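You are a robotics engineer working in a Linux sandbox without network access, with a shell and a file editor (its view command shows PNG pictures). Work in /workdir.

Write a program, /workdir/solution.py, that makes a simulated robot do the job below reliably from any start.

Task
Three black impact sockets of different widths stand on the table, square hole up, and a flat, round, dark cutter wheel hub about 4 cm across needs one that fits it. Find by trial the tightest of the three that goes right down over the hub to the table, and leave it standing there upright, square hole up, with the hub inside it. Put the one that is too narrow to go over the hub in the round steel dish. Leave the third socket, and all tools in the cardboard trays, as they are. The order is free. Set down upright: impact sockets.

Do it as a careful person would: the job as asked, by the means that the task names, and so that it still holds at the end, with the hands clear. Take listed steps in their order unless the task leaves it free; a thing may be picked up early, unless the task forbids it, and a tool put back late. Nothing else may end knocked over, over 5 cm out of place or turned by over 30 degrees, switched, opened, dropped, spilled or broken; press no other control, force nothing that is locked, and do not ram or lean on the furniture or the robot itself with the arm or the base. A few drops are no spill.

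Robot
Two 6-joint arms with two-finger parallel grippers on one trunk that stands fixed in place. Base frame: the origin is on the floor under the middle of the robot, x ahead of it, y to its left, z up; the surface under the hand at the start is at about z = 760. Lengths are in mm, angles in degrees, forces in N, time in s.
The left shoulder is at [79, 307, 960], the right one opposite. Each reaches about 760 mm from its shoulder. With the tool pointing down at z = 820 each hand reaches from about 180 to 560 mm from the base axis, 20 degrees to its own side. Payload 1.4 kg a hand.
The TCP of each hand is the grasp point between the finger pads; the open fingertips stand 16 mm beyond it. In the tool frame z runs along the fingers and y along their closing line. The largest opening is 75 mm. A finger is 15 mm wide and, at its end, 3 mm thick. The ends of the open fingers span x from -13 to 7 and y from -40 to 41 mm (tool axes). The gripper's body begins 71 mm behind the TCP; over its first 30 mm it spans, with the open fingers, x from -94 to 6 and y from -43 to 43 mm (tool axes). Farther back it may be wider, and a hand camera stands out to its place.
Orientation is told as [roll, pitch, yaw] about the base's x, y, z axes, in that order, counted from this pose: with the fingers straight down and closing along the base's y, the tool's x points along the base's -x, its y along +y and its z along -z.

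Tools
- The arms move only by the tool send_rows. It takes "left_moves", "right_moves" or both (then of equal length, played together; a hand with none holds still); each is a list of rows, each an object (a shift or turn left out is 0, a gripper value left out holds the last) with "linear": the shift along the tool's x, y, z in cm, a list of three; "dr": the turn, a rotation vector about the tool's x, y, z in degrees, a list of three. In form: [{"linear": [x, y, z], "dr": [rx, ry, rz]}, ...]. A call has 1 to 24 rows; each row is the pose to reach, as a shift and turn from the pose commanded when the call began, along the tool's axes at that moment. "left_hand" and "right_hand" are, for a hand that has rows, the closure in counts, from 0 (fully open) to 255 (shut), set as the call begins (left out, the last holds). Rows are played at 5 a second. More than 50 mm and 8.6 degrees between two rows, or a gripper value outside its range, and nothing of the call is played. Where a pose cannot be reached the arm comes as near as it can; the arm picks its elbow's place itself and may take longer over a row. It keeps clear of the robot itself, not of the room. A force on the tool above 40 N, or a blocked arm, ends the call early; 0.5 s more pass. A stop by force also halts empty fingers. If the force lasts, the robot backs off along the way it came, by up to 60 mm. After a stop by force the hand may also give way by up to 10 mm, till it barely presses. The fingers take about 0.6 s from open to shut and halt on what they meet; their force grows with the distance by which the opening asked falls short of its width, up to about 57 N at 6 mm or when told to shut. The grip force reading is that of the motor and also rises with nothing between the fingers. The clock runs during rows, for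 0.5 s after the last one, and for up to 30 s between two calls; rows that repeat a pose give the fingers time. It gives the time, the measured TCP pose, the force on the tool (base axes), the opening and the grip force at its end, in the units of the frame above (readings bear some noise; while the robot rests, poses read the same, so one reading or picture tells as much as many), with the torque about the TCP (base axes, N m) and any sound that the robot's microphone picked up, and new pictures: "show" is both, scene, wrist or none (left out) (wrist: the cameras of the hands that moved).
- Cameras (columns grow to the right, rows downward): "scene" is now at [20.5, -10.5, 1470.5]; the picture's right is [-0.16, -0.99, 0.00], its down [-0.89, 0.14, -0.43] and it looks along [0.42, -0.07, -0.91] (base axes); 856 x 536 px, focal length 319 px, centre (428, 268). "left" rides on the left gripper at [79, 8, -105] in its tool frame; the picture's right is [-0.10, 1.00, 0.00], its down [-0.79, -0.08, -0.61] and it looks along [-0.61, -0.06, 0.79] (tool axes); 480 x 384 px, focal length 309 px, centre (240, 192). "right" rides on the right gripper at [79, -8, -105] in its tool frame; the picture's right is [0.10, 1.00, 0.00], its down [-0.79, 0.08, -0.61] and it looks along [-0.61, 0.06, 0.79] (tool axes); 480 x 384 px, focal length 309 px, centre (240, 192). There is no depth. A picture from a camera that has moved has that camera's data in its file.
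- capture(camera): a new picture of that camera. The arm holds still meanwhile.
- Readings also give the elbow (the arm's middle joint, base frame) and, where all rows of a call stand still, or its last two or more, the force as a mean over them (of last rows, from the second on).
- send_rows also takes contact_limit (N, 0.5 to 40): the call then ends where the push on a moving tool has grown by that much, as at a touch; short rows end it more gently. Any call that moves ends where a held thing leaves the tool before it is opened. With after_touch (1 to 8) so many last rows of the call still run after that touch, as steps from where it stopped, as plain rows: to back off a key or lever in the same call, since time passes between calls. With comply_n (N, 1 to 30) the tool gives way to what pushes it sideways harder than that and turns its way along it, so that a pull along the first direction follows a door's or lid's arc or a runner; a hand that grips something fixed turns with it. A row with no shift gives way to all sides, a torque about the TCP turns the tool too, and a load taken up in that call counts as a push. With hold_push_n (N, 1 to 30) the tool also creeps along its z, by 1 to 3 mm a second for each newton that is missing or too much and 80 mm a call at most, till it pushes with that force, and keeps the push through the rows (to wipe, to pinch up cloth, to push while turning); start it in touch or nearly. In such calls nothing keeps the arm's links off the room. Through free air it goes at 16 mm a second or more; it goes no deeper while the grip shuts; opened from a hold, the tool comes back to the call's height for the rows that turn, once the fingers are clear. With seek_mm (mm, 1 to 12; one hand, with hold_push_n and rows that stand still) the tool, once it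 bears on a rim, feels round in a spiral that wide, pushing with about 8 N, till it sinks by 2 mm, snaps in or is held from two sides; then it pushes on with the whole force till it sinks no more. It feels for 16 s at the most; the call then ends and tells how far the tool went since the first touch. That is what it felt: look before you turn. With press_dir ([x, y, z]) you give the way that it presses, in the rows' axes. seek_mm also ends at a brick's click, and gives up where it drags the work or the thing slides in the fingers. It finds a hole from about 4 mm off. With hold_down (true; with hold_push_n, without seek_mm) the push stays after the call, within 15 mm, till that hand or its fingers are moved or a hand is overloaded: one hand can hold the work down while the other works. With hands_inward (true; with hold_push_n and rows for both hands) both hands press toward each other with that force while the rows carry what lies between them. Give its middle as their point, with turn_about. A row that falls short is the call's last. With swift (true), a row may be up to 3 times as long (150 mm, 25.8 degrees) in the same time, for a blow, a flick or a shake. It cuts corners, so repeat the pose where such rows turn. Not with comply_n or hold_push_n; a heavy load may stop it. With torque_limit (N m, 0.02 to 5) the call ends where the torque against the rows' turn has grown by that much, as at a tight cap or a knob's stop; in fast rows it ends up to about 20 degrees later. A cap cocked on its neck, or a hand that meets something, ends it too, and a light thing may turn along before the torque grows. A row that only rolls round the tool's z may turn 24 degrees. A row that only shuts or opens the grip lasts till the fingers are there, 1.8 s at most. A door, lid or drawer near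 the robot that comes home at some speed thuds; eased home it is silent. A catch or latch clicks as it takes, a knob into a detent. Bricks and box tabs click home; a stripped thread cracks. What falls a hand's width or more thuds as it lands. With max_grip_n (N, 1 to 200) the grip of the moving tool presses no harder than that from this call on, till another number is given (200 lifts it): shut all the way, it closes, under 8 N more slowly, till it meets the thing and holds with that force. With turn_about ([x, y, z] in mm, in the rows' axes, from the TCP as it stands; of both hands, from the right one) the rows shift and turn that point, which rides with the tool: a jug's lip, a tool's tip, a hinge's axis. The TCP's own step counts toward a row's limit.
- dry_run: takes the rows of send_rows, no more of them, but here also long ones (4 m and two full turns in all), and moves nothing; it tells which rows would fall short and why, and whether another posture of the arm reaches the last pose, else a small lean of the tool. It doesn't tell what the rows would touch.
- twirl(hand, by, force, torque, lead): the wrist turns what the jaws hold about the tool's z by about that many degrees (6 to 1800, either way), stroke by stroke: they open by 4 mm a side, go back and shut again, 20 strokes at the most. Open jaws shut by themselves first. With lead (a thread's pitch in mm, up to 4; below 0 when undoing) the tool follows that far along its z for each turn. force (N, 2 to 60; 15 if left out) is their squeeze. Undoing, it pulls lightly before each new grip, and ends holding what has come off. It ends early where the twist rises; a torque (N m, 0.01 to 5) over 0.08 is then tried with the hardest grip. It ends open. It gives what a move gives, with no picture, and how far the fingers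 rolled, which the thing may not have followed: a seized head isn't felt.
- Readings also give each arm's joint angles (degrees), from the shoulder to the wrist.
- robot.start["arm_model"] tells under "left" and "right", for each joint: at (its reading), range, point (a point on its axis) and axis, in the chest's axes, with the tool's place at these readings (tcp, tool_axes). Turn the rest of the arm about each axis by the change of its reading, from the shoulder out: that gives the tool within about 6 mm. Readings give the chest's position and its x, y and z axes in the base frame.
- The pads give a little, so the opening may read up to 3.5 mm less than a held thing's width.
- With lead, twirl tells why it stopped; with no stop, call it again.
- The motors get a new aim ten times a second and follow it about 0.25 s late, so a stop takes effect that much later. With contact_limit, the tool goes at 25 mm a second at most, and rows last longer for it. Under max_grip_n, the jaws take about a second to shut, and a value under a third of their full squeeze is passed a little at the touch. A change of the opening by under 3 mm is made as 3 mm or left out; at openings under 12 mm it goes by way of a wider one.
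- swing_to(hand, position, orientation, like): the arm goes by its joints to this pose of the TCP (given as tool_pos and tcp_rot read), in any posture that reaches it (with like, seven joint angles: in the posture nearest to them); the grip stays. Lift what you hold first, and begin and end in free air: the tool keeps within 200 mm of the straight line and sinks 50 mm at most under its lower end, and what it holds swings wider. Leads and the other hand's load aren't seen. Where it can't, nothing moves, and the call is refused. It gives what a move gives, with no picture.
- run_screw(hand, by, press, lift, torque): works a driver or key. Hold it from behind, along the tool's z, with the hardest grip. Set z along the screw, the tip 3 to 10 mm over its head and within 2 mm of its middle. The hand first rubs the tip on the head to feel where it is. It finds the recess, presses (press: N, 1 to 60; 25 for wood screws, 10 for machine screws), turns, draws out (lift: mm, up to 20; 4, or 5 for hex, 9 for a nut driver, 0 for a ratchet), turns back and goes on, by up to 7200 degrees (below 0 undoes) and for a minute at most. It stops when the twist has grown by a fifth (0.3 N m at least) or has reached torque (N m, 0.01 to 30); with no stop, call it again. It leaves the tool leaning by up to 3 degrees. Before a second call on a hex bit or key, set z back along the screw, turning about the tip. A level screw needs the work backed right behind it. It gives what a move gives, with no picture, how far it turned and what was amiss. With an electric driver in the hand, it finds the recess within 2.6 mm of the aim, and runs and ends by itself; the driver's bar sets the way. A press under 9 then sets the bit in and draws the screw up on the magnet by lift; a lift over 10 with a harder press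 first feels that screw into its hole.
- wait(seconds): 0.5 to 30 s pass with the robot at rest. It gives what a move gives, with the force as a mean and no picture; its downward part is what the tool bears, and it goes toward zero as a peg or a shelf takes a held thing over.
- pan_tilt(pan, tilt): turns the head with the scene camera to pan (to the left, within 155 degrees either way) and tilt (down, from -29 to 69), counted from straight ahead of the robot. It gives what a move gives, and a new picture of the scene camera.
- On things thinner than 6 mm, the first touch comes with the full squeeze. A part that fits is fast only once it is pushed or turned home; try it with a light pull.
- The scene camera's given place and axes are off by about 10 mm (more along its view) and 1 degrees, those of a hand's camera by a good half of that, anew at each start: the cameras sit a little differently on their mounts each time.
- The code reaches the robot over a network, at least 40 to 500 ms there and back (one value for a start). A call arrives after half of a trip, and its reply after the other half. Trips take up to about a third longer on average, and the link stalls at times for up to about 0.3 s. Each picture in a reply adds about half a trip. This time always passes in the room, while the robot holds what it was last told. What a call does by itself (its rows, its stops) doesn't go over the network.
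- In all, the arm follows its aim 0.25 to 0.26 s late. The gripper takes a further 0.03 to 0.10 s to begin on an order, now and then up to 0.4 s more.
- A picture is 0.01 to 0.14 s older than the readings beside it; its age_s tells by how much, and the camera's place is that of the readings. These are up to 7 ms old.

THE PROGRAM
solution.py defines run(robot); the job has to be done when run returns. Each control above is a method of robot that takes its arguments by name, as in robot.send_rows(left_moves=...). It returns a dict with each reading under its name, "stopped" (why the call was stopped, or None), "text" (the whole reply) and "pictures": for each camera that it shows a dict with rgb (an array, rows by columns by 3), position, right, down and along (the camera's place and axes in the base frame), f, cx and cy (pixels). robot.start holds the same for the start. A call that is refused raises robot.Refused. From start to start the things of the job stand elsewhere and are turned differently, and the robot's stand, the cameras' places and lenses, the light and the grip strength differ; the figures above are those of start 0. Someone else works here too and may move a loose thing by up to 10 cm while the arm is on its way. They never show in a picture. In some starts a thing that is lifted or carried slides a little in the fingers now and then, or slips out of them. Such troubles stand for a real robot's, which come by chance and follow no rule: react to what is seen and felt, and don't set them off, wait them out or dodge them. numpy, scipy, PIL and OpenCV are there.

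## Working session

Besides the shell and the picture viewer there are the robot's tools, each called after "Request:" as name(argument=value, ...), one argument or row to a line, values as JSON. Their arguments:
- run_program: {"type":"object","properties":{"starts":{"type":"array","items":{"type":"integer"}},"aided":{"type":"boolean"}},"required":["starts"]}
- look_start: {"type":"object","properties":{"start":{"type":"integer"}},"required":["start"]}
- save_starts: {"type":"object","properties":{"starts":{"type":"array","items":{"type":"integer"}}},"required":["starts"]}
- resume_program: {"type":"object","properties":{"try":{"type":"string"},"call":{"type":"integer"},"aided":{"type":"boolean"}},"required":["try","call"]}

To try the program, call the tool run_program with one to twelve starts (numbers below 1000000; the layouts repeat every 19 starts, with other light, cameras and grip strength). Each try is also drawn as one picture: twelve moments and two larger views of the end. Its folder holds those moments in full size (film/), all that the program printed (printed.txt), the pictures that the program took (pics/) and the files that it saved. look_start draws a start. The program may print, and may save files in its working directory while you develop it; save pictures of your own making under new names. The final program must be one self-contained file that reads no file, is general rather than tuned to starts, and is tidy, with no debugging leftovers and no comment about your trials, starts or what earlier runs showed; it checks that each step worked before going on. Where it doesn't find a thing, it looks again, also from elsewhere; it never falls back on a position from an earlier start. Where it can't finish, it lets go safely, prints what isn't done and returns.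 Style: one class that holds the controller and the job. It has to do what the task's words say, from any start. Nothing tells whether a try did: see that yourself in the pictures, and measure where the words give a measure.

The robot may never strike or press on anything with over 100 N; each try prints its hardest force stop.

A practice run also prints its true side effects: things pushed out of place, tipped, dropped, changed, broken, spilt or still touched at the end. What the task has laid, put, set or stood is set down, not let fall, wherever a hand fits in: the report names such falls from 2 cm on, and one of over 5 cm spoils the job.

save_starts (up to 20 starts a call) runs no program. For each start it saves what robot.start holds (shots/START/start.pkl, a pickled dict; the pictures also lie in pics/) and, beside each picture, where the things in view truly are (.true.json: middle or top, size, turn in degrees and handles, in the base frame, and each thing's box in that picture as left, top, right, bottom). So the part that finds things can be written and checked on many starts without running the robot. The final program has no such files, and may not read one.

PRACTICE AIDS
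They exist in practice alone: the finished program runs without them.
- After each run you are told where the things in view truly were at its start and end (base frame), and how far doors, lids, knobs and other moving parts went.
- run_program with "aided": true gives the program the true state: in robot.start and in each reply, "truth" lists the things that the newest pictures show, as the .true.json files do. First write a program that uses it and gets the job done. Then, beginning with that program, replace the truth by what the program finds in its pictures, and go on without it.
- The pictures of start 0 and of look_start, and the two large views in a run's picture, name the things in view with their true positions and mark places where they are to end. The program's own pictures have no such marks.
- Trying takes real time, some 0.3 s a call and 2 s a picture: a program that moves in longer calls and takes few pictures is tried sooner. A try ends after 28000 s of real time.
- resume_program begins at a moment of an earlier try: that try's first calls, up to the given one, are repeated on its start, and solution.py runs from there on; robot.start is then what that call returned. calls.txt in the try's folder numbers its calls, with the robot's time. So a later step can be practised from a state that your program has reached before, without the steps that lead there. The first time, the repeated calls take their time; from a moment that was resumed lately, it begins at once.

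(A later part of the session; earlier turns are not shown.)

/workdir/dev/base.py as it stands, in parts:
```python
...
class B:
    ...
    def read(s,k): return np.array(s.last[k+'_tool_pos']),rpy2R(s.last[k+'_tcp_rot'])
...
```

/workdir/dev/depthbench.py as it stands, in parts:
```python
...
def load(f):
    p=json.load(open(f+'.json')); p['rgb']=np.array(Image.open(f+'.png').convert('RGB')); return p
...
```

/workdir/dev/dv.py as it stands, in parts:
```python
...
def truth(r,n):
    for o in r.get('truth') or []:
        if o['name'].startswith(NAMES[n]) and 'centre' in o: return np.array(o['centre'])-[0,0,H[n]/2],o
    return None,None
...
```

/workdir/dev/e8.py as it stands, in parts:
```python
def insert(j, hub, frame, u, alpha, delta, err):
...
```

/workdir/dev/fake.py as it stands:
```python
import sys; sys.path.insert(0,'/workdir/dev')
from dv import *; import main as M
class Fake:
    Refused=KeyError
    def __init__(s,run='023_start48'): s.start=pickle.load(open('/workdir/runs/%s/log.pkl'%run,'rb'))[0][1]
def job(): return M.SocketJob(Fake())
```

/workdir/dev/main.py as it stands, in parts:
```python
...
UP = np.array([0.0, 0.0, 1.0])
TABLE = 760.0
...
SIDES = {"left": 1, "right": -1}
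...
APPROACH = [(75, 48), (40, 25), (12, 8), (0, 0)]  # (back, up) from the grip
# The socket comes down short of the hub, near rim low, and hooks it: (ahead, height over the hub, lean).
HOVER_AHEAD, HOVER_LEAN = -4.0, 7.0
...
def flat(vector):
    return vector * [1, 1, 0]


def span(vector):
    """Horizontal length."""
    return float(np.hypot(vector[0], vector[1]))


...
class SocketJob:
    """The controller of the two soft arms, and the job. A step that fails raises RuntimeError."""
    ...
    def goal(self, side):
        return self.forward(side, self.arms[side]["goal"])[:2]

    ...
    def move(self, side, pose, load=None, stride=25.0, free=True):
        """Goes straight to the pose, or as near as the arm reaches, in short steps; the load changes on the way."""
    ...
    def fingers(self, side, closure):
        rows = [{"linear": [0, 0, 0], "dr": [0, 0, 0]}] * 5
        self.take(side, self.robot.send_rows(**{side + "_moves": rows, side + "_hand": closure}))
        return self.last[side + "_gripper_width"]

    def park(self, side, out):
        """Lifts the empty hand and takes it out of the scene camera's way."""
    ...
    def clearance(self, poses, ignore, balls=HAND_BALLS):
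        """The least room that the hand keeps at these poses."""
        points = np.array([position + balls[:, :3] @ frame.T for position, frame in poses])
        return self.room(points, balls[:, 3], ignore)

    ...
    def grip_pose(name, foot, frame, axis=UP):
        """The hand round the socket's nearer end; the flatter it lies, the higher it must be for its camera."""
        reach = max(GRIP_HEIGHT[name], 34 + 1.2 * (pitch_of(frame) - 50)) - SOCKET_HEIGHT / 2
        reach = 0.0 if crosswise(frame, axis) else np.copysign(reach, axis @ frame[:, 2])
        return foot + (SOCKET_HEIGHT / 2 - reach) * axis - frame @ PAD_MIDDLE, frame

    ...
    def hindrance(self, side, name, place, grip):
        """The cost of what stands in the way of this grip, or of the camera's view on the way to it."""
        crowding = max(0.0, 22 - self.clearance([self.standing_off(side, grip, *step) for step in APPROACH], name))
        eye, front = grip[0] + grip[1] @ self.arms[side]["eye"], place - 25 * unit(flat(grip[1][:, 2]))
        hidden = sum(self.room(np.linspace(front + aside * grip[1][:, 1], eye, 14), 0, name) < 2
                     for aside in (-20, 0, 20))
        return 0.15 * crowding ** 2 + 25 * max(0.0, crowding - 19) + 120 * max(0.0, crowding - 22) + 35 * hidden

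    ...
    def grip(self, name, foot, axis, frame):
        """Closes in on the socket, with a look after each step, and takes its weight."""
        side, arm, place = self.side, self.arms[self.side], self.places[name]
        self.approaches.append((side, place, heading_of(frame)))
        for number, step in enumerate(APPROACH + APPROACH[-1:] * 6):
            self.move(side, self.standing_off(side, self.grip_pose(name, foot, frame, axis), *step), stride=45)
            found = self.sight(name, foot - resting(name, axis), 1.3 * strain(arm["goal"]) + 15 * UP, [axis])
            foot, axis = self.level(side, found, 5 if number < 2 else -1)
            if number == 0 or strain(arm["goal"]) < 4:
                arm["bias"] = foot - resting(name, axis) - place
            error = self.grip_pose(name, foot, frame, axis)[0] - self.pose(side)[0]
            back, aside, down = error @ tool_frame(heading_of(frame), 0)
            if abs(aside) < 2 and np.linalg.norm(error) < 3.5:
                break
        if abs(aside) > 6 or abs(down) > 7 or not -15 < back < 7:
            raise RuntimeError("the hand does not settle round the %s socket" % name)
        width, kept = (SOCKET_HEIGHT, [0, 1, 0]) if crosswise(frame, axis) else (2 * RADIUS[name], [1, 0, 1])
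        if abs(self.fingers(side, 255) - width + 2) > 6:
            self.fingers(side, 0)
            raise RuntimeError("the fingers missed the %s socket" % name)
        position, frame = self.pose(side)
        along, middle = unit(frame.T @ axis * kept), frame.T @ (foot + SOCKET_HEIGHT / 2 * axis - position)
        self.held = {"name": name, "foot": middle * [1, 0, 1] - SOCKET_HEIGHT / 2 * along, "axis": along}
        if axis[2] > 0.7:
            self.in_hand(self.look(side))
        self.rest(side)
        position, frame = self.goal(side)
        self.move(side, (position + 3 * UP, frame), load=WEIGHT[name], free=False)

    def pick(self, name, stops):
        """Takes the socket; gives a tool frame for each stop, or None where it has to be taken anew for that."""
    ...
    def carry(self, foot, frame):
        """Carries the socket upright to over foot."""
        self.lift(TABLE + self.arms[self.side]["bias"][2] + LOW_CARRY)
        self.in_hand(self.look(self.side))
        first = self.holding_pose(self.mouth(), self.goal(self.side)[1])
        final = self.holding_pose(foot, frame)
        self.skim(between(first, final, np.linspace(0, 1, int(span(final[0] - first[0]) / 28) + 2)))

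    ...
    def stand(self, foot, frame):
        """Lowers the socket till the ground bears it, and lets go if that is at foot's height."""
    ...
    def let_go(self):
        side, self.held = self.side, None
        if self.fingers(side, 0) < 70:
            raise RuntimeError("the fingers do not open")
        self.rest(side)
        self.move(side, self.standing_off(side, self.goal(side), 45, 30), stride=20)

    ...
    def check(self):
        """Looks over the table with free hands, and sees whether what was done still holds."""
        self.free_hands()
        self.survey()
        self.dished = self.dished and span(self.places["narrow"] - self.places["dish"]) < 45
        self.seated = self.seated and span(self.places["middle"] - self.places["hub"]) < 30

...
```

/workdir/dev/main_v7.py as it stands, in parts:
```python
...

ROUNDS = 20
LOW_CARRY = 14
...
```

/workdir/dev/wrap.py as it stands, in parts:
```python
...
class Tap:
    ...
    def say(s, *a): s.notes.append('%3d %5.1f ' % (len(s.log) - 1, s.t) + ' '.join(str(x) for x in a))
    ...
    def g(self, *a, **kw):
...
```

View /tmp/m.png

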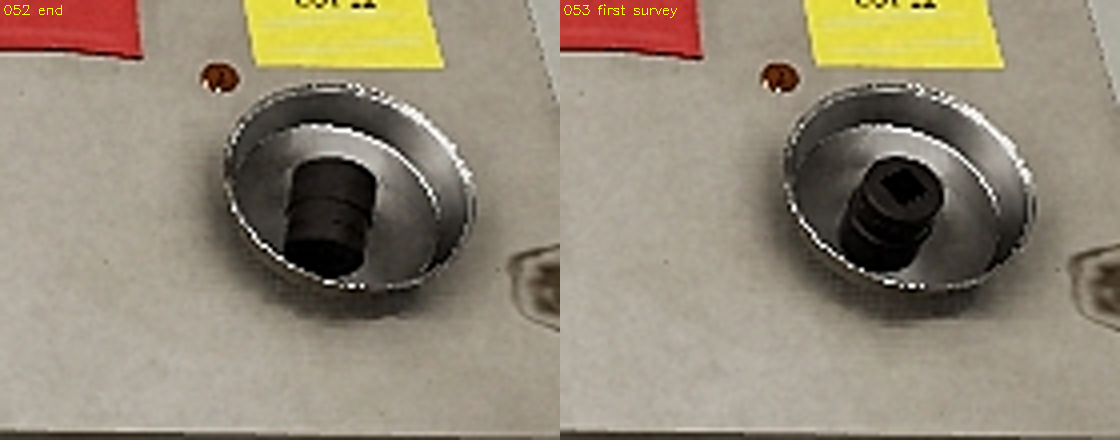

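Request:
resume_program(
  try="052_start220",
  call=158,
  aided=true,
)

```text
start 220: the program ran to its end; ended at 573 s after 410 calls; force stops 0; side effects: none; picture: runs/054_start220/film.png
truly, at the start (base frame, mm): large impact socket middle [540.0, 70.0, 788.0], turned -90.0 degrees; cutter wheel hub middle [500.0, -50.0, 767.0], turned -90.0 degrees; loose impact socket middle [560.0, -150.0, 788.0], turned -90.0 degrees; dish top [510.0, -300.0, 774.0], turned -90.0 degrees; giant impact socket middle [500.0, 220.0, 802.0], turned -90.0 degrees; steel parts dish middle [510.0, -300.0, 781.0], turned -90.0 degrees; coin middle [630.0, -240.0, 761.0], turned -90.0 degrees; lot ticket middle [680.0, -330.0, 760.0], turned -90.0 degrees
truly, at the end (base frame, mm): large impact socket middle [497.0, -51.0, 788.0], turned -115.0 degrees; cutter wheel hub middle [498.0, -51.0, 767.0], turned -88.0 degrees; loose impact socket middle [512.0, -301.0, 802.0], turned -83.0 degrees; dish top [519.0, -294.0, 774.0], turned -98.0 degrees; giant impact socket middle [500.0, 220.0, 802.0], turned -90.0 degrees; steel flat bar middle [450.0, -620.0, 764.0], turned -90.0 degrees; steel parts dish middle [519.0, -294.0, 781.0], turned -98.0 degrees; vice jaw middle [375.0, -810.0, 830.0], slid to 0.0 (shut 0.0, open 80.0); vice screw bar middle [301.0, -810.0, 806.0], turned to 0.0 degrees (shut 0.0, open 200.0)
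truly, parts that move: vice jaw slides from 0 (shut) to 80 (open) mm: 0 at the start, 0 to 0 on the way, 0 at the end; vice screw bar turns from 0 (shut) to 200 (open) degrees: 0 at the start, 0 to 0 on the way, 0 at the end; pliers handle turns from 0 (shut) to 32 (open) degrees: 1.2 at the start, 0.8 to 1.2 on the way, 1.2 at the end; pliers handle turns from 0 (shut) to 32 (open) degrees: 1.2 at the start, 1.2 to 1.2 on the way, 1.2 at the end; pliers handle turns from 0 (shut) to 32 (open) degrees: 0.8 at the start, 0.8 to 0.8 on the way, 0.8 at the end; spray bottle trigger turns from 0 (shut) to 20 (open) degrees: -0 at the start, -0 to -0 on the way, -0 at the end
Starting over: the socket left the fingers
Starting over: the socket left the fingers
Starting over: the narrow socket does not stand upright
Starting over: the socket left the fingers
Starting over: the socket left the fingers
Done: the narrowest socket stands in the dish, the next one over the hub.
```

```bash
cd /workdir; grep -v -E "locate|inhand|hub rel" runs/054_start220/notes.txt | cut -c1-200; python - <<'EOF'
import sys; sys.path.insert(0,'/workdir/dev')
from dv import *
L=pickle.load(open('/workdir/runs/054_start220/log.pkl','rb')); last=None
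for i in range(1,len(L)):
    t,r=L[i]; p,o=truth(r,'narrow')
    if o and (last is None or abs(o.get('tilt',0)-last)>20): print(i,t[-30:],r.get('t'),o['centre'],o.get('tilt')); last=o.get('tilt',0)
EOF
```

```text
  8 171.0 survey {'dish': [1.0, 9.0, 0.0], 'wide': [13.0, 10.0, 0.0], 'middle': [7.0, 7.0, 0.0], 'narrow': [1.0, 6.0, -0.0], 'hub': [5.0, 7.0, 0.0]}
  8 171.0 plan right pitch 44 [-26, 2]
 14 178.8 first right narrow axis [ -0.0   0.0 100.0] bias [ -1.4  -6.3 -22.4] true [ 495.0 -279.0  774.0] 0
 14 178.8 plan right pitch 44 [-26, 2]
 33 200.0 gripped right head -26 axis [-78.2   0.0 -62.4] w 43.9 q3 122
 33 200.0 picked eye [-5.0 -1.8 -8.1] bend [-2.7  5.3  2.1] bias [ 4.3 -9.2 -9.9] w 43.9 q3 122
 47 214.2 EXC /put_in_dish/move/swing RuntimeError('the socket left the fingers')
 58 224.6 survey {'dish': [0.0, 7.0, 0.0], 'wide': [13.0, 10.0, 0.0], 'middle': [7.0, 7.0, 0.0], 'narrow': [5.0, 4.0, -0.0], 'hub': [5.0, 7.0, 0.0]}
 58 224.6 plan right pitch 44 [-9, 2]
 64 232.6 first right narrow axis [ -0.0   0.0 100.0] bias [  3.8  -4.2 -13.3] true [ 532.0 -295.0  774.0] 0
 64 232.6 plan right pitch 44 [-9, 2]
 82 252.7 gripped right head -9 axis [-73.9  -0.7 -67.4] w 44.2 q3 114
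 82 252.7 picked eye [-4.9 -1.8 -7.4] bend [-2.0  0.5  1.7] bias [ 1.5 -6.3 -9.4] w 44.2 q3 114
 90 261.4 EXC /put_in_dish/lift/move/swing RuntimeError('the socket left the fingers')
101 271.7 survey {'dish': [0.0, 8.0, 0.0], 'wide': [13.0, 10.0, 0.0], 'middle': [7.0, 7.0, 0.0], 'narrow': [1.0, 8.0, -0.0], 'hub': [6.0, 7.0, 0.0]}
101 271.7 plan right pitch 44 [2, 32]
107 279.6 first right narrow axis [ -0.0  -0.0 100.0] bias [  2.4  -6.8 -22.8] true [ 518.0 -290.0  774.0] 0
107 279.6 plan right pitch 44 [2, 32]
125 299.7 gripped right head 2 axis [-71.7  -0.2 -69.7] w 44.4 q3 115
125 299.7 picked eye [-4.9 -1.8 -7.4] bend [-1.4 -3.3  1.2] bias [ 6.1 -8.4 -9.9] w 44.4 q3 115
158 328.0 EXC /put_in_dish/stand RuntimeError('the narrow socket does not stand upright')
167 338.8 survey {'dish': [0.0, 8.0, 0.0], 'wide': [13.0, 10.0, 0.0], 'middle': [8.0, 7.0, 0.0], 'narrow': [1.0, 7.0, -0.0], 'hub': [5.0, 7.0, 0.0]}
167 338.8 plan right pitch 44 [42, 42]
176 348.9 first right narrow axis [ -0.0   0.0 100.0] bias [  8.9   7.9 -13.2] true [ 524.0 -287.0  774.0] 0
176 348.9 plan right pitch 44 [42, 42]
194 368.8 gripped right head 42 axis [-73.9  -0.7 -67.4] w 44.2 q3 106
194 368.8 picked eye [-4.9 -1.8 -7.4] bend [ 0.5  0.5 -0.2] bias [ 5.6 -3.0 -9.6] w 44.2 q3 106
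225 395.8 stood True aim [ 517.4 -298.6  763.9] true {'middle': ([540.0, 70.0, 760.0], 0), 'narrow': ([512.0, -301.0, 774.0], 0)}
238 409.9 survey {'dish': [1.0, 8.0, 0.0], 'wide': [13.0, 10.0, 0.0], 'middle': [7.0, 7.0, 0.0], 'narrow': [2.0, 7.0, -0.0], 'hub': [5.0, 7.0, 0.0]}
238 409.9 plan left pitch 44 [-25, -38]
246 418.8 first left middle axis [  0.0  -0.0 100.0] bias [ -4.8 -16.1   3.0] true [540.0  70.0 760.0] 0
246 418.8 plan left pitch 44 [-25, -38]
265 436.1 gripped left head -25 axis [-68.7  -0.1 -72.7] w 58.6 q3 101
265 436.1 picked eye [ 1.3  1.1 10.0] bend [-0.8  3.4  0.6] bias [-4.3 -9.5  5.8] w 58.6 q3 101
273 444.4 EXC /try_on_hub/find_hub/carry/skim/move/swing RuntimeError('the socket left the fingers')
283 454.0 survey {'dish': [1.0, 8.0, 0.0], 'wide': [13.0, 10.0, 0.0], 'middle': [7.0, 6.0, 0.0], 'narrow': [2.0, 7.0, -0.0], 'hub': [6.0, 7.0, 0.0]}
283 454.0 plan left pitch 44 [-28, -38]
291 462.9 first left middle axis [  0.0  -0.0 100.0] bias [ -5.4 -15.7   2.8] true [533.0  43.0 760.0] 0
291 462.9 plan left pitch 44 [-28, -38]
310 480.3 gripped left head -28 axis [-69.5  -0.1 -71.9] w 57.6 q3 99
310 480.3 picked eye [ 1.3  1.1 10.0] bend [-0.8  3.3  0.7] bias [-4.9 -9.2  5.7] w 57.6 q3 99
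322 492.2 EXC /try_on_hub/lift/move/swing RuntimeError('the socket left the fingers')
331 500.8 survey {'dish': [1.0, 8.0, 0.0], 'wide': [13.0, 10.0, 0.0], 'middle': [7.0, 7.0, 0.0], 'narrow': [0.0, 7.0, -0.0], 'hub': [6.0, 7.0, 0.0]}
331 500.8 plan right pitch 44 [34, 30]
340 510.6 first right middle axis [  0.0   0.0 100.0] bias [  5.9  -3.4 -10.9] true [520.0  12.0 760.0] 0
340 510.6 plan right pitch 44 [34, 30]
362 530.6 gripped right head 34 axis [-71.4  -1.0 -70.0] w 58.6 q3 85
362 530.6 picked eye [-4.8 -1.8 -8.0] bend [-0.8 -2.0  0.9] bias [ 3.5 -7.0 -8.9] w 58.6 q3 85
382 546.3   hub none, true [-6.1 -4.5  3.2]
389 552.2 trial True [0.4 0.7 0.7] true [500.0 -50.0 762.0] 1 hub [501.0 -50.0 760.0]
389 552.2 slide [2.5 1.0 0.0]
400 563.0 stood True aim [511.0 -49.0 751.0] true {'middle': ([497.0, -51.0, 760.0], 0), 'narrow': ([512.0, -301.0, 774.0], 0)}
410 573.1 survey {'dish': [1.0, 8.0, 0.0], 'wide': [13.0, 10.0, 0.0], 'middle': [5.0, 7.0, 0.0], 'narrow': [2.0, 7.0, -0.0], 'hub': [5.0, 7.0, 0.0]}
1  164.4 [495.0, -279.0, 802.0] 0
```

```bash
cd /workdir; cat dev/e17.py; python - <<'EOF'
import sys; sys.path.insert(0,'/workdir/dev')
from dv import *
import os
for run in sorted(glob.glob('/workdir/runs/0[2-9]*_start*')):
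    try: L=pickle.load(open(run+'/log.pkl','rb'))
    except Exception: continue
    N=open(run+'/notes.txt').read().split('\n') if os.path.exists(run+'/notes.txt') else []
    for l in N:
        if 'left the fingers' in l:
            i=int(l.split()[0]); out=[]
            for k in range(i,min(len(L),i+25)):
                r=L[k][1]
                if r.get('call')=='pan_tilt':
                    for n in ('narrow','middle'):
                        p,o=truth(r,n); d=truth(r,'dish')[0]
                        if o and d is not None and (o.get('tilt',0)>5 or np.hypot(*(p-d)[:2])<70): out.append((n,o.get('tilt'),round(np.hypot(*(p-d)[:2]))))
                    break
            if 'put_in_dish' in l or any(o[1]>5 for o in out): print(run[14:],i,l.split()[3][:40],out)
EOF
```

```text
# topples a socket at a random place near the hub, then runs the job
_run = SocketJob.run
def _job(self):
    tap = self.robot; g = np.random.default_rng(int(abs(tap.start['left_tool_pos'][0] * 10 + tap.start['right_tool_pos'][1] * 1000)))
    name = "middle" if g.random() < 0.4 else "narrow"
    for k in range(4):
        try:
            self.check(); P = self.places
            while True:
                spot = P["hub"] + [g.uniform(-30, 50), g.uniform(-150, 90), 0]
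                if all(span(spot - w) > RADIUS[o] + 45 for o, w in P.items() if o != name): break
            frame, = self.pick(name, [spot])
            if not self.held: break
            frame = self.goal(self.side)[1] if frame is None else frame
            self.carry(spot + self.arms[self.side]["bias"], frame); self.lift(TABLE + 35)
            p, f = self.goal(self.side)
            self.move(self.side, (p, f @ Rot.from_euler("z", g.choice([-75, 75]), degrees=True).as_matrix()))
            self.move(self.side, self.goal(self.side), load=WEIGHT[name] * 0.5, free=False)
            self.let_go(); break
        except (RuntimeError, tap.Refused) as e: print("setup:", e)
    tap.wait(seconds=2.0); tap.capture(camera="scene"); tap.say("lying", name, tap.truth[name])
    _run(self)
SocketJob.run = _job
ROUNDS = 16
023_start14 47 /try_on_hub/over_hub/move/swing [('narrow', 180, 303)]
023_start46 212 /try_on_hub/over_hub/move/swing [('narrow', 0, 3), ('middle', 20, 243)]
023_start49 177 /try_on_hub/over_hub/move/swing [('narrow', 0, 3), ('middle', 14, 277)]
026_start14 199 /put_in_dish/carry/lift/move/swing []
037_start21 208 /put_in_dish/carry/skim/move/swing []
042_start59 252 /put_in_dish/carry/skim/move/swing []
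044_start71 229 /pick/tip/skim/move/swing [('narrow', 94, 229)]
044_start71 325 /pick/tip/skim/move/swing [('narrow', 94, 157)]
044_start75 228 /pick/tip/skim/move/swing [('narrow', 0, 6), ('middle', 180, 317)]
052_start220 125 /put_in_dish/carry/skim/move/swing [('narrow', 94, 29)]
053_start220 36 /put_in_dish/carry/skim/move/swing [('narrow', 0, 5)]
053_start220 75 /put_in_dish/carry/skim/move/swing [('narrow', 0, 4)]
054_start220 47 /put_in_dish/move/swing [('narrow', 0, 13)]
054_start220 90 /put_in_dish/lift/move/swing [('narrow', 0, 4)]
```

```bash
cd /workdir; OMP_NUM_THREADS=1 python dev/planbench.py 0 160 1 40 > /tmp/pb_old.txt; python - <<'EOF'
s=open('/workdir/dev/main.py').read()
a='25 * max(0.0, crowding - 19)'
assert a in s
s=s.replace(a,'25 * max(0.0, crowding - 15)')
a='''        for number, step in enumerate(APPROACH + APPROACH[-1:] * 6):
'''
assert a in s
s=s.replace(a,'''        crowded = axis[2] > 0.7 and self.clearance([self.grip_pose(name, place, frame)], name) < 16
'''+a+'''            if number == 1 and crowded and name == "narrow":
                self.fingers(side, SNUG_CLOSURE)
''')
a='''# The socket comes down short'''
s=s.replace(a,'''SNUG_CLOSURE = 41  # leaves just room for the narrow socket
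'''+a)
open('/workdir/dev/main.py','w').write(s)
EOF
OMP_NUM_THREADS=1 python dev/planbench.py 0 160 1 160 > /tmp/pb_new.txt; head -1 /tmp/pb_old.txt /tmp/pb_new.txt; python - <<'EOF'
o={l.split(':')[0]:l.split(':')[1].strip() for l in open('/tmp/pb_old.txt').read().split('\n')[1:] if l}
n={l.split(':')[0]:l.split(':')[1].strip() for l in open('/tmp/pb_new.txt').read().split('\n')[1:] if l}
for k in list(o)[:32]: print(k,o[k],'  =>  ',n[k] if n[k]!=o[k] else '')
EOF
```

```text
==> /tmp/pb_old.txt <==
[-1.  2.  3.  7. 15. 21.]

==> /tmp/pb_new.txt <==
[-1.  6.  8.  8. 16. 21.]
 21 L 2 n hub [650 50] at [ 49 -144] | r p55 o0 cl0 h1 e56 ++   =>   
159 L 7 n hub [500 -50] at [ 87 -169] | r p32 o-10 cl1 h1 e80 ++   =>   | r p38 o40 cl10 h3 e79 ++
 7 L 7 n hub [500 -50] at [ 69 -153] | r p26 o0 cl2 h1 e77 ++   =>   | r p38 o50 cl11 h3 e79 ++
145 L12 n hub [500  0] at [ 15 -133] | r p26 o10 cl2 h0 e89 ++   =>   | l p44 o-20 cl10 h0 e54 +-
 55 L17 n hub [500 -50] at [ 106 -180] | r p55 o-30 cl2 h0 e97 ++   =>   | r p38 o30 cl16 h3 e78 ++
 88 L12 m hub [500  0] at [ 62 199] | l p67 o40 cl2 h0 e112 -   =>   
 43 L 5 n hub [450  0] at [ 35 -135] | r p55 o0 cl2 h0 e131 ++   =>   | l p44 o-29 cl12 h0 e60 +-
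121 L 7 n hub [500 -50] at [ 94 -167] | r p55 o-20 cl2 h0 e105 ++   =>   | r p38 o40 cl13 h3 e77 ++
116 L 2 m hub [650 50] at [ 83 202] | l p55 o29 cl2 h0 e35 +   =>   | l p67 o40 cl7 h0 e45 -
 49 L11 n hub [500 -50] at [ 37 -134] | r p55 o10 cl2 h0 e121 ++   =>   | r p38 o60 cl15 h3 e82 ++
114 L 0 n hub [450 -50] at [ 53 -148] | r p26 o20 cl3 h2 e98 ++   =>   | r p38 o50 cl8 h3 e101 ++
 69 L12 n hub [500  0] at [ -3 -135] | r p26 o-60 cl3 h0 e83 ++   =>   | l p44 o-19 cl16 h0 e61 +-
 86 L10 n hub [500 -50] at [ 22 -134] | r p26 o29 cl3 h1 e89 ++   =>   | r p38 o59 cl9 h3 e88 ++
 91 L15 n hub [600 50] at [ 84 -152] | r p55 o-20 cl3 h0 e60 ++   =>   
 14 L14 n hub [500  0] at [ 90 -154] | r p44 o-20 cl4 h0 e90 ++   =>   | r p55 o-20 cl5 h0 e102 ++
 57 L 0 n hub [450 -50] at [ 93 -151] | r p44 o-20 cl6 h0 e108 ++   =>   | r p48 o-20 cl7 h0 e112 ++
 45 L 7 n hub [500 -50] at [ -4 -132] | r p44 o-60 cl7 h0 e99 ++   =>   
122 L 8 n hub [650 -50] at [ 83 -145] | r p55 o-10 cl7 h0 e47 ++   =>   
 2 L 2 n hub [650 50] at [ 56 -42] | r p67 o0 cl7 h0 e48 --   =>   
 8 L 8 m hub [650 -50] at [83 74] | l p67 o0 cl7 h0 e36 -   =>   
 27 L 8 n hub [650 -50] at [103 -59] | r p67 o0 cl7 h0 e45 --   =>   
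 34 L15 n hub [600 50] at [152 -98] | r p67 o-10 cl7 h0 e32 --   =>   
 53 L15 n hub [600 50] at [143 -94] | r p67 o-9 cl7 h0 e32 --   =>   
 59 L 2 n hub [650 50] at [106 -58] | r p67 o0 cl7 h0 e32 --   =>   
 65 L 8 n hub [650 -50] at [128 -79] | r p67 o0 cl7 h0 e32 --   =>   
141 L 8 n hub [650 -50] at [111 -99] | r p67 o0 cl7 h0 e46 --   =>   
154 L 2 n hub [650 50] at [ -9 -140] | r p67 o20 cl7 h0 e89 --   =>   
125 L11 n hub [500 -50] at [ 102 -156] | r p48 o-20 cl8 h0 e94 ++   =>   
 87 L11 n hub [500 -50] at [ -19 -137] | r p44 o-59 cl8 h0 e104 ++   =>   
 42 L 4 n hub [500  0] at [ 112 -164] | r p44 o-40 cl9 h0 e72 ++   =>   
110 L15 n hub [600 50] at [ 124 -130] | r p64 o-20 cl10 h0 e46 --   =>   
158 L 6 n hub [550 150] at [ 145 -117] | l p55 o0 cl10 h0 e43 ++   =>   
```

```bash
cd /workdir; cat > dev/e18.py <<'EOF'
# practice set-ups: the narrow socket stood close to the dish, or laid in it; then the job
_run = SocketJob.run
def _job(self):
    tap = self.robot; g = np.random.default_rng(int(abs(tap.start['left_tool_pos'][0] * 10 + tap.start['right_tool_pos'][1] * 1000)))
    name = "narrow"
    for k in range(4):
        try:
            self.check(); P = self.places
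            while True:
                a = g.uniform(0, 6.283); way = np.array([np.cos(a), np.sin(a), 0])
                spot = P["dish"] + (g.uniform(102, 118) if MODE == "tight" else g.uniform(0, 20)) * way
                if MODE != "tight" or span(spot - P[name]) < 100: break
            frame, = self.pick(name, [spot + (0 if MODE == "tight" else 14) * UP])
            if not self.held: break
            frame = self.goal(self.side)[1] if frame is None else frame
            bias = self.arms[self.side]["bias"]
            self.carry(spot + bias, frame)
            if MODE == "tight":
                self.stand(spot + bias, frame); break
            p, f = self.goal(self.side); f = f @ Rot.from_euler("z", g.choice([-85, 85]), degrees=True).as_matrix()
            self.move(self.side, (p + 10 * UP, f)); self.move(self.side, (flat(p) + (TABLE + bias[2] + 62) * UP, f))
            self.let_go(); self.too_narrow = True; break
        except (RuntimeError, tap.Refused) as e: print("setup:", e)
    for side in SIDES: self.park(side, 440)
    for arm in self.arms.values(): arm.update(bend=np.eye(3), levelled=False, bias=np.zeros(3))
    self.approaches = []
    tap.wait(seconds=2.0); tap.capture(camera="scene"); tap.say("SETUP", tap.truth[name], tap.truth["dish"], span(tap.truth[name][0] - tap.truth["dish"][0]))
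    _run(self)
SocketJob.run = _job
SocketJob.take_middle = lambda self: setattr(self, "seated", True) or (_ for _ in ()).throw(SystemExit)
ROUNDS = 12
EOF
sed -i 's/^    except Exception:\n        traceback/XX/' dev/wrap.py; python - <<'EOF'
s=open('/workdir/dev/e18.py').read()
s=s.replace('''SocketJob.take_middle = lambda self: setattr(self, "seated", True) or (_ for _ in ()).throw(SystemExit)''','''def _stop(self): raise ValueError("practice ends here: dished = %s" % self.dished)
SocketJob.take_middle = _stop''').replace("ROUNDS = 12","ROUNDS = 20")
open('/workdir/dev/e18.py','w').write(s)
EOF
(cat dev/main.py dev/wrap.py dev/e18.py; echo "MODE='lie'") > solution.py; python -c "import solution"
```

```text
(no output)
```

Request:
run_program(
  starts=[79,80,81,82],
  aided=true,
)

```text
start 79: the program ran to its end; ended at 494 s after 402 calls; force stops 0; side effects: socket tipped; picture: runs/055_start79/film.png
truly, at the start (base frame, mm): large impact socket middle [540.0, 220.0, 788.0], turned -90.0 degrees; cutter wheel hub middle [500.0, 100.0, 767.0], turned -90.0 degrees; loose impact socket middle [560.0, 0.0, 788.0], turned -90.0 degrees; dish top [510.0, -150.0, 774.0], turned -90.0 degrees; giant impact socket middle [500.0, 370.0, 802.0], turned -90.0 degrees; steel parts dish middle [510.0, -150.0, 781.0], turned -90.0 degrees; coin middle [630.0, -90.0, 761.0], turned -90.0 degrees; steel flat bar middle [450.0, -470.0, 764.0], turned -90.0 degrees; lot ticket middle [680.0, -180.0, 760.0], turned -90.0 degrees
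truly, at the end (base frame, mm): large impact socket middle [540.0, 220.0, 788.0], turned -90.0 degrees; cutter wheel hub middle [500.0, 100.0, 767.0], turned -90.0 degrees; loose impact socket middle [548.0, -159.0, 798.0], turned -15.0 degrees; dish top [510.0, -150.0, 774.0], turned -91.0 degrees; giant impact socket middle [500.0, 370.0, 802.0], turned -90.0 degrees; steel flat bar middle [450.0, -470.0, 764.0], turned -90.0 degrees; vice jaw middle [375.0, -660.0, 830.0], slid to 0.0 (shut 0.0, open 80.0); vice screw bar middle [301.0, -660.0, 806.0], turned to 0.0 degrees (shut 0.0, open 200.0); oil sprayer trigger middle [623.0, -680.0, 985.0], turned to -0.0 degrees (shut 0.0, open 20.0); steel bench block middle [670.0, 400.0, 771.0], turned -90.0 degrees; steel parts dish middle [510.0, -150.0, 781.0], turned -91.0 degrees; oily rag middle [669.0, -433.0, 761.0], its own corners [[551.0, -313.0, 761.0], [550.0, -551.0, 761.0], [783.0, -556.0, 761.0], [790.0, -316.0, 761.0]], 100% lying open; oil sprayer middle [660.0, -680.0, 895.0], turned 0.0 degrees
truly, parts that move: vice jaw slides from 0 (shut) to 80 (open) mm: 0 at the start, 0 to 0 on the way, 0 at the end; oil sprayer trigger turns from 0 (shut) to 20 (open) degrees: -0 at the start, -0 to -0 on the way, -0 at the end; vice screw bar turns from 0 (shut) to 200 (open) degrees: 0 at the start, 0 to 0 on the way, 0 at the end; pliers handle turns from 0 (shut) to 32 (open) degrees: 1.2 at the start, 1.2 to 1.2 on the way, 1.2 at the end; cash box key turns from 0 (shut) to 90 (open) degrees: 0 at the start, 0 to 0 on the way, 0 at the end
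Starting over: the fingers missed the narrow socket
Starting over: the narrow socket is not where it was
Starting over: the narrow socket is not where it was
Starting over: the narrow socket is not where it was
Starting over: the narrow socket is not where it was
Starting over: the narrow socket is not where it was
Starting over: the narrow socket is not where it was
Starting over: the narrow socket is not where it was
Starting over: the narrow socket is not where it was
Starting over: the narrow socket is not where it was
Traceback (most recent call last):
  File "solution.py", line 1207, in _job
    _run(self)
    ~~~~^^^^^^
  File "solution.py", line 1089, in run
    (self.take_middle if self.dished or stuck else self.take_narrow)()
    ~~~~~~~~~~~~~~~~~~~~~~~~~~~~~~~~~~~~~~~~~~~~~~~~~~~~~~~~~~~~~~~~^^
  File "solution.py", line 1209, in _stop
    def _stop(self): raise ValueError("practice ends here: dished = %s" % self.dished)
                     ^^^^^^^^^^^^^^^^^^^^^^^^^^^^^^^^^^^^^^^^^^^^^^^^^^^^^^^^^^^^^^^^^
ValueError: practice ends here: dished = False

start 80: the program ran to its end; ended at 570 s after 517 calls; force stops 0; side effects: none; picture: runs/055_start80/film.png
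truly, at the start (base frame, mm): large impact socket middle [540.0, 120.0, 788.0], turned -90.0 degrees; cutter wheel hub middle [500.0, 0.0, 767.0], turned -90.0 degrees; loose impact socket middle [560.0, -100.0, 788.0], turned -90.0 degrees; dish top [510.0, -250.0, 774.0], turned -90.0 degrees; giant impact socket middle [500.0, 270.0, 802.0], turned -90.0 degrees; steel parts dish middle [510.0, -250.0, 781.0], turned -90.0 degrees; coin middle [630.0, -190.0, 761.0], turned -90.0 degrees
truly, at the end (base frame, mm): large impact socket middle [540.0, 120.0, 788.0], turned -90.0 degrees; cutter wheel hub middle [504.0, 21.0, 767.0], turned -97.0 degrees; loose impact socket middle [498.0, -250.0, 802.0], turned -110.0 degrees; dish top [510.0, -250.0, 774.0], turned -90.0 degrees; giant impact socket middle [500.0, 270.0, 802.0], turned -90.0 degrees; steel flat bar middle [450.0, -570.0, 764.0], turned -90.0 degrees; steel parts dish middle [510.0, -250.0, 781.0], turned -90.0 degrees; vice jaw middle [375.0, -760.0, 830.0], slid to 0.0 (shut 0.0, open 80.0); vice screw bar middle [301.0, -760.0, 806.0], turned to 0.0 degrees (shut 0.0, open 200.0); oily rag middle [669.0, -533.0, 761.0], its own corners [[551.0, -413.0, 761.0], [550.0, -651.0, 761.0], [783.0, -656.0, 761.0], [790.0, -416.0, 761.0]], 100% lying open; oil sprayer trigger middle [623.0, -780.0, 985.0], turned to -0.0 degrees (shut 0.0, open 20.0)
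truly, parts that move: oil sprayer trigger turns from 0 (shut) to 20 (open) degrees: -0 at the start, -0 to -0 on the way, -0 at the end; vice jaw slides from 0 (shut) to 80 (open) mm: 0 at the start, 0 to 0 on the way, 0 at the end; vice screw bar turns from 0 (shut) to 200 (open) degrees: 0 at the start, 0 to 0 on the way, 0 at the end; pliers handle turns from 0 (shut) to 32 (open) degrees: 1.2 at the start, 1.2 to 1.2 on the way, 1.2 at the end; cash box key turns from 0 (shut) to 90 (open) degrees: 0 at the start, 0 to 0 on the way, 0 at the end
setup: the socket left the fingers
setup: the socket left the fingers
setup: the socket left the fingers
Starting over: the narrow socket is not where it was
Starting over: the socket left the fingers
Traceback (most recent call last):
  File "solution.py", line 1207, in _job
    _run(self)
    ~~~~^^^^^^
  File "solution.py", line 1089, in run
    (self.take_middle if self.dished or stuck else self.take_narrow)()
    ~~~~~~~~~~~~~~~~~~~~~~~~~~~~~~~~~~~~~~~~~~~~~~~~~~~~~~~~~~~~~~~~^^
  File "solution.py", line 1209, in _stop
    def _stop(self): raise ValueError("practice ends here: dished = %s" % self.dished)
                     ^^^^^^^^^^^^^^^^^^^^^^^^^^^^^^^^^^^^^^^^^^^^^^^^^^^^^^^^^^^^^^^^^
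ValueError: practice ends here: dished = True

start 81: the program ran to its end; ended at 571 s after 525 calls; force stops 0; side effects: socket tipped; picture: runs/055_start81/film.png
truly, at the start (base frame, mm): large impact socket middle [490.0, 120.0, 788.0], turned -90.0 degrees; cutter wheel hub middle [450.0, 0.0, 767.0], turned -90.0 degrees; loose impact socket middle [510.0, -100.0, 788.0], turned -90.0 degrees; dish top [460.0, -250.0, 774.0], turned -90.0 degrees; giant impact socket middle [450.0, 270.0, 802.0], turned -90.0 degrees; steel parts dish middle [460.0, -250.0, 781.0], turned -90.0 degrees; coin middle [580.0, -190.0, 761.0], turned -90.0 degrees; lot ticket middle [630.0, -280.0, 760.0], turned -90.0 degrees; steel bench block middle [620.0, 300.0, 771.0], turned -90.0 degrees; steel flat bar middle [400.0, -570.0, 764.0], turned -90.0 degrees
truly, at the end (base frame, mm): large impact socket middle [490.0, 120.0, 788.0], turned -90.0 degrees; cutter wheel hub middle [450.0, 0.0, 767.0], turned -90.0 degrees; loose impact socket middle [474.0, -238.0, 798.0], turned 8.0 degrees; dish top [437.0, -247.0, 774.0], turned -95.0 degrees; giant impact socket middle [450.0, 270.0, 802.0], turned -90.0 degrees; steel flat bar middle [400.0, -570.0, 764.0], turned -90.0 degrees; steel parts dish middle [437.0, -247.0, 781.0], turned -95.0 degrees; vice jaw middle [325.0, -760.0, 830.0], slid to 0.0 (shut 0.0, open 80.0); steel bench block middle [620.0, 300.0, 771.0], turned -90.0 degrees; oily rag middle [619.0, -533.0, 761.0], its own corners [[501.0, -413.0, 761.0], [500.0, -651.0, 761.0], [733.0, -656.0, 761.0], [740.0, -416.0, 761.0]], 100% lying open; lot ticket middle [630.0, -280.0, 760.0], turned -90.0 degrees; chrome socket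 middle [700.0, 440.0, 780.0], turned -90.0 degrees; coin middle [580.0, -190.0, 761.0], turned -90.0 degrees
truly, parts that move: oil sprayer trigger turns from 0 (shut) to 20 (open) degrees: -0 at the start, -0 to -0 on the way, -0 at the end; vice jaw slides from 0 (shut) to 80 (open) mm: 0 at the start, 0 to 0 on the way, 0 at the end; pliers handle turns from 0 (shut) to 32 (open) degrees: 1.2 at the start, 0.8 to 1.2 on the way, 0.8 at the end; cash box key turns from 0 (shut) to 90 (open) degrees: 0 at the start, 0 to 0 on the way, 0 at the end; vice screw bar turns from 0 (shut) to 200 (open) degrees: 0 at the start, 0 to 0 on the way, 0 at the end
setup: the narrow socket is not where it was
Starting over: the fingers missed the narrow socket
Starting over: the fingers missed the narrow socket
Starting over: the narrow socket is not where it was
Starting over: the fingers missed the narrow socket
Starting over: the narrow socket is not where it was
Starting over: the narrow socket is not where it was
Starting over: the narrow socket is not where it was
Starting over: the fingers missed the narrow socket
Starting over: the narrow socket is not where it was
Starting over: the narrow socket is not where it was
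Traceback (most recent call last):
  File "solution.py", line 1207, in _job
    _run(self)
    ~~~~^^^^^^
  File "solution.py", line 1089, in run
    (self.take_middle if self.dished or stuck else self.take_narrow)()
    ~~~~~~~~~~~~~~~~~~~~~~~~~~~~~~~~~~~~~~~~~~~~~~~~~~~~~~~~~~~~~~~~^^
  File "solution.py", line 1209, in _stop
    def _stop(self): raise ValueError("practice ends here: dished = %s" % self.dished)
                     ^^^^^^^^^^^^^^^^^^^^^^^^^^^^^^^^^^^^^^^^^^^^^^^^^^^^^^^^^^^^^^^^^
ValueError: practice ends here: dished = False

start 82: the program ran to its end; ended at 506 s after 486 calls; force stops 0; side effects: socket tipped; picture: runs/055_start82/film.png
truly, at the start (base frame, mm): large impact socket middle [590.0, 270.0, 788.0], turned -90.0 degrees; cutter wheel hub middle [550.0, 150.0, 767.0], turned -90.0 degrees; loose impact socket middle [610.0, 50.0, 788.0], turned -90.0 degrees; dish top [560.0, -100.0, 774.0], turned -90.0 degrees; giant impact socket middle [550.0, 420.0, 802.0], turned -90.0 degrees; steel parts dish middle [560.0, -100.0, 781.0], turned -90.0 degrees
truly, at the end (base frame, mm): large impact socket middle [590.0, 270.0, 788.0], turned -90.0 degrees; cutter wheel hub middle [550.0, 150.0, 767.0], turned -90.0 degrees; loose impact socket middle [547.0, -107.0, 798.0], turned 155.0 degrees; dish top [517.0, -85.0, 774.0], turned -101.0 degrees; giant impact socket middle [550.0, 420.0, 802.0], turned -90.0 degrees; vice jaw middle [425.0, -610.0, 830.0], slid to 0.0 (shut 0.0, open 80.0); vice screw bar middle [351.0, -610.0, 806.0], turned to 0.0 degrees (shut 0.0, open 200.0); steel flat bar middle [500.0, -420.0, 764.0], turned -90.0 degrees; oil sprayer trigger middle [673.0, -630.0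, 985.0], turned to -0.0 degrees (shut 0.0, open 20.0)
truly, parts that move: oil sprayer trigger turns from 0 (shut) to 20 (open) degrees: -0 at the start, -0 to -0 on the way, -0 at the end; vice jaw slides from 0 (shut) to 80 (open) mm: 0 at the start, 0 to 0 on the way, 0 at the end; vice screw bar turns from 0 (shut) to 200 (open) degrees: 0 at the start, 0 to 0 on the way, 0 at the end
setup: the narrow socket is not where it was
Starting over: the fingers missed the narrow socket
Starting over: the hand does not settle round the narrow socket
Starting over: the narrow socket is not where it was
Starting over: the narrow socket is not where it was
Starting over: the fingers missed the narrow socket
Starting over: the narrow socket is not where it was
Starting over: the narrow socket is not where it was
Starting over: the narrow socket is not where it was
Starting over: the narrow socket is not where it was
Starting over: the narrow socket is not where it was
Traceback (most recent call last):
  File "solution.py", line 1207, in _job
    _run(self)
    ~~~~^^^^^^
  File "solution.py", line 1089, in run
    (self.take_middle if self.dished or stuck else self.take_narrow)()
    ~~~~~~~~~~~~~~~~~~~~~~~~~~~~~~~~~~~~~~~~~~~~~~~~~~~~~~~~~~~~~~~~^^
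  File "solution.py", line 1209, in _stop
    def _stop(self): raise ValueError("practice ends here: dished = %s" % self.dished)
                     ^^^^^^^^^^^^^^^^^^^^^^^^^^^^^^^^^^^^^^^^^^^^^^^^^^^^^^^^^^^^^^^^^
ValueError: practice ends here: dished = False
```

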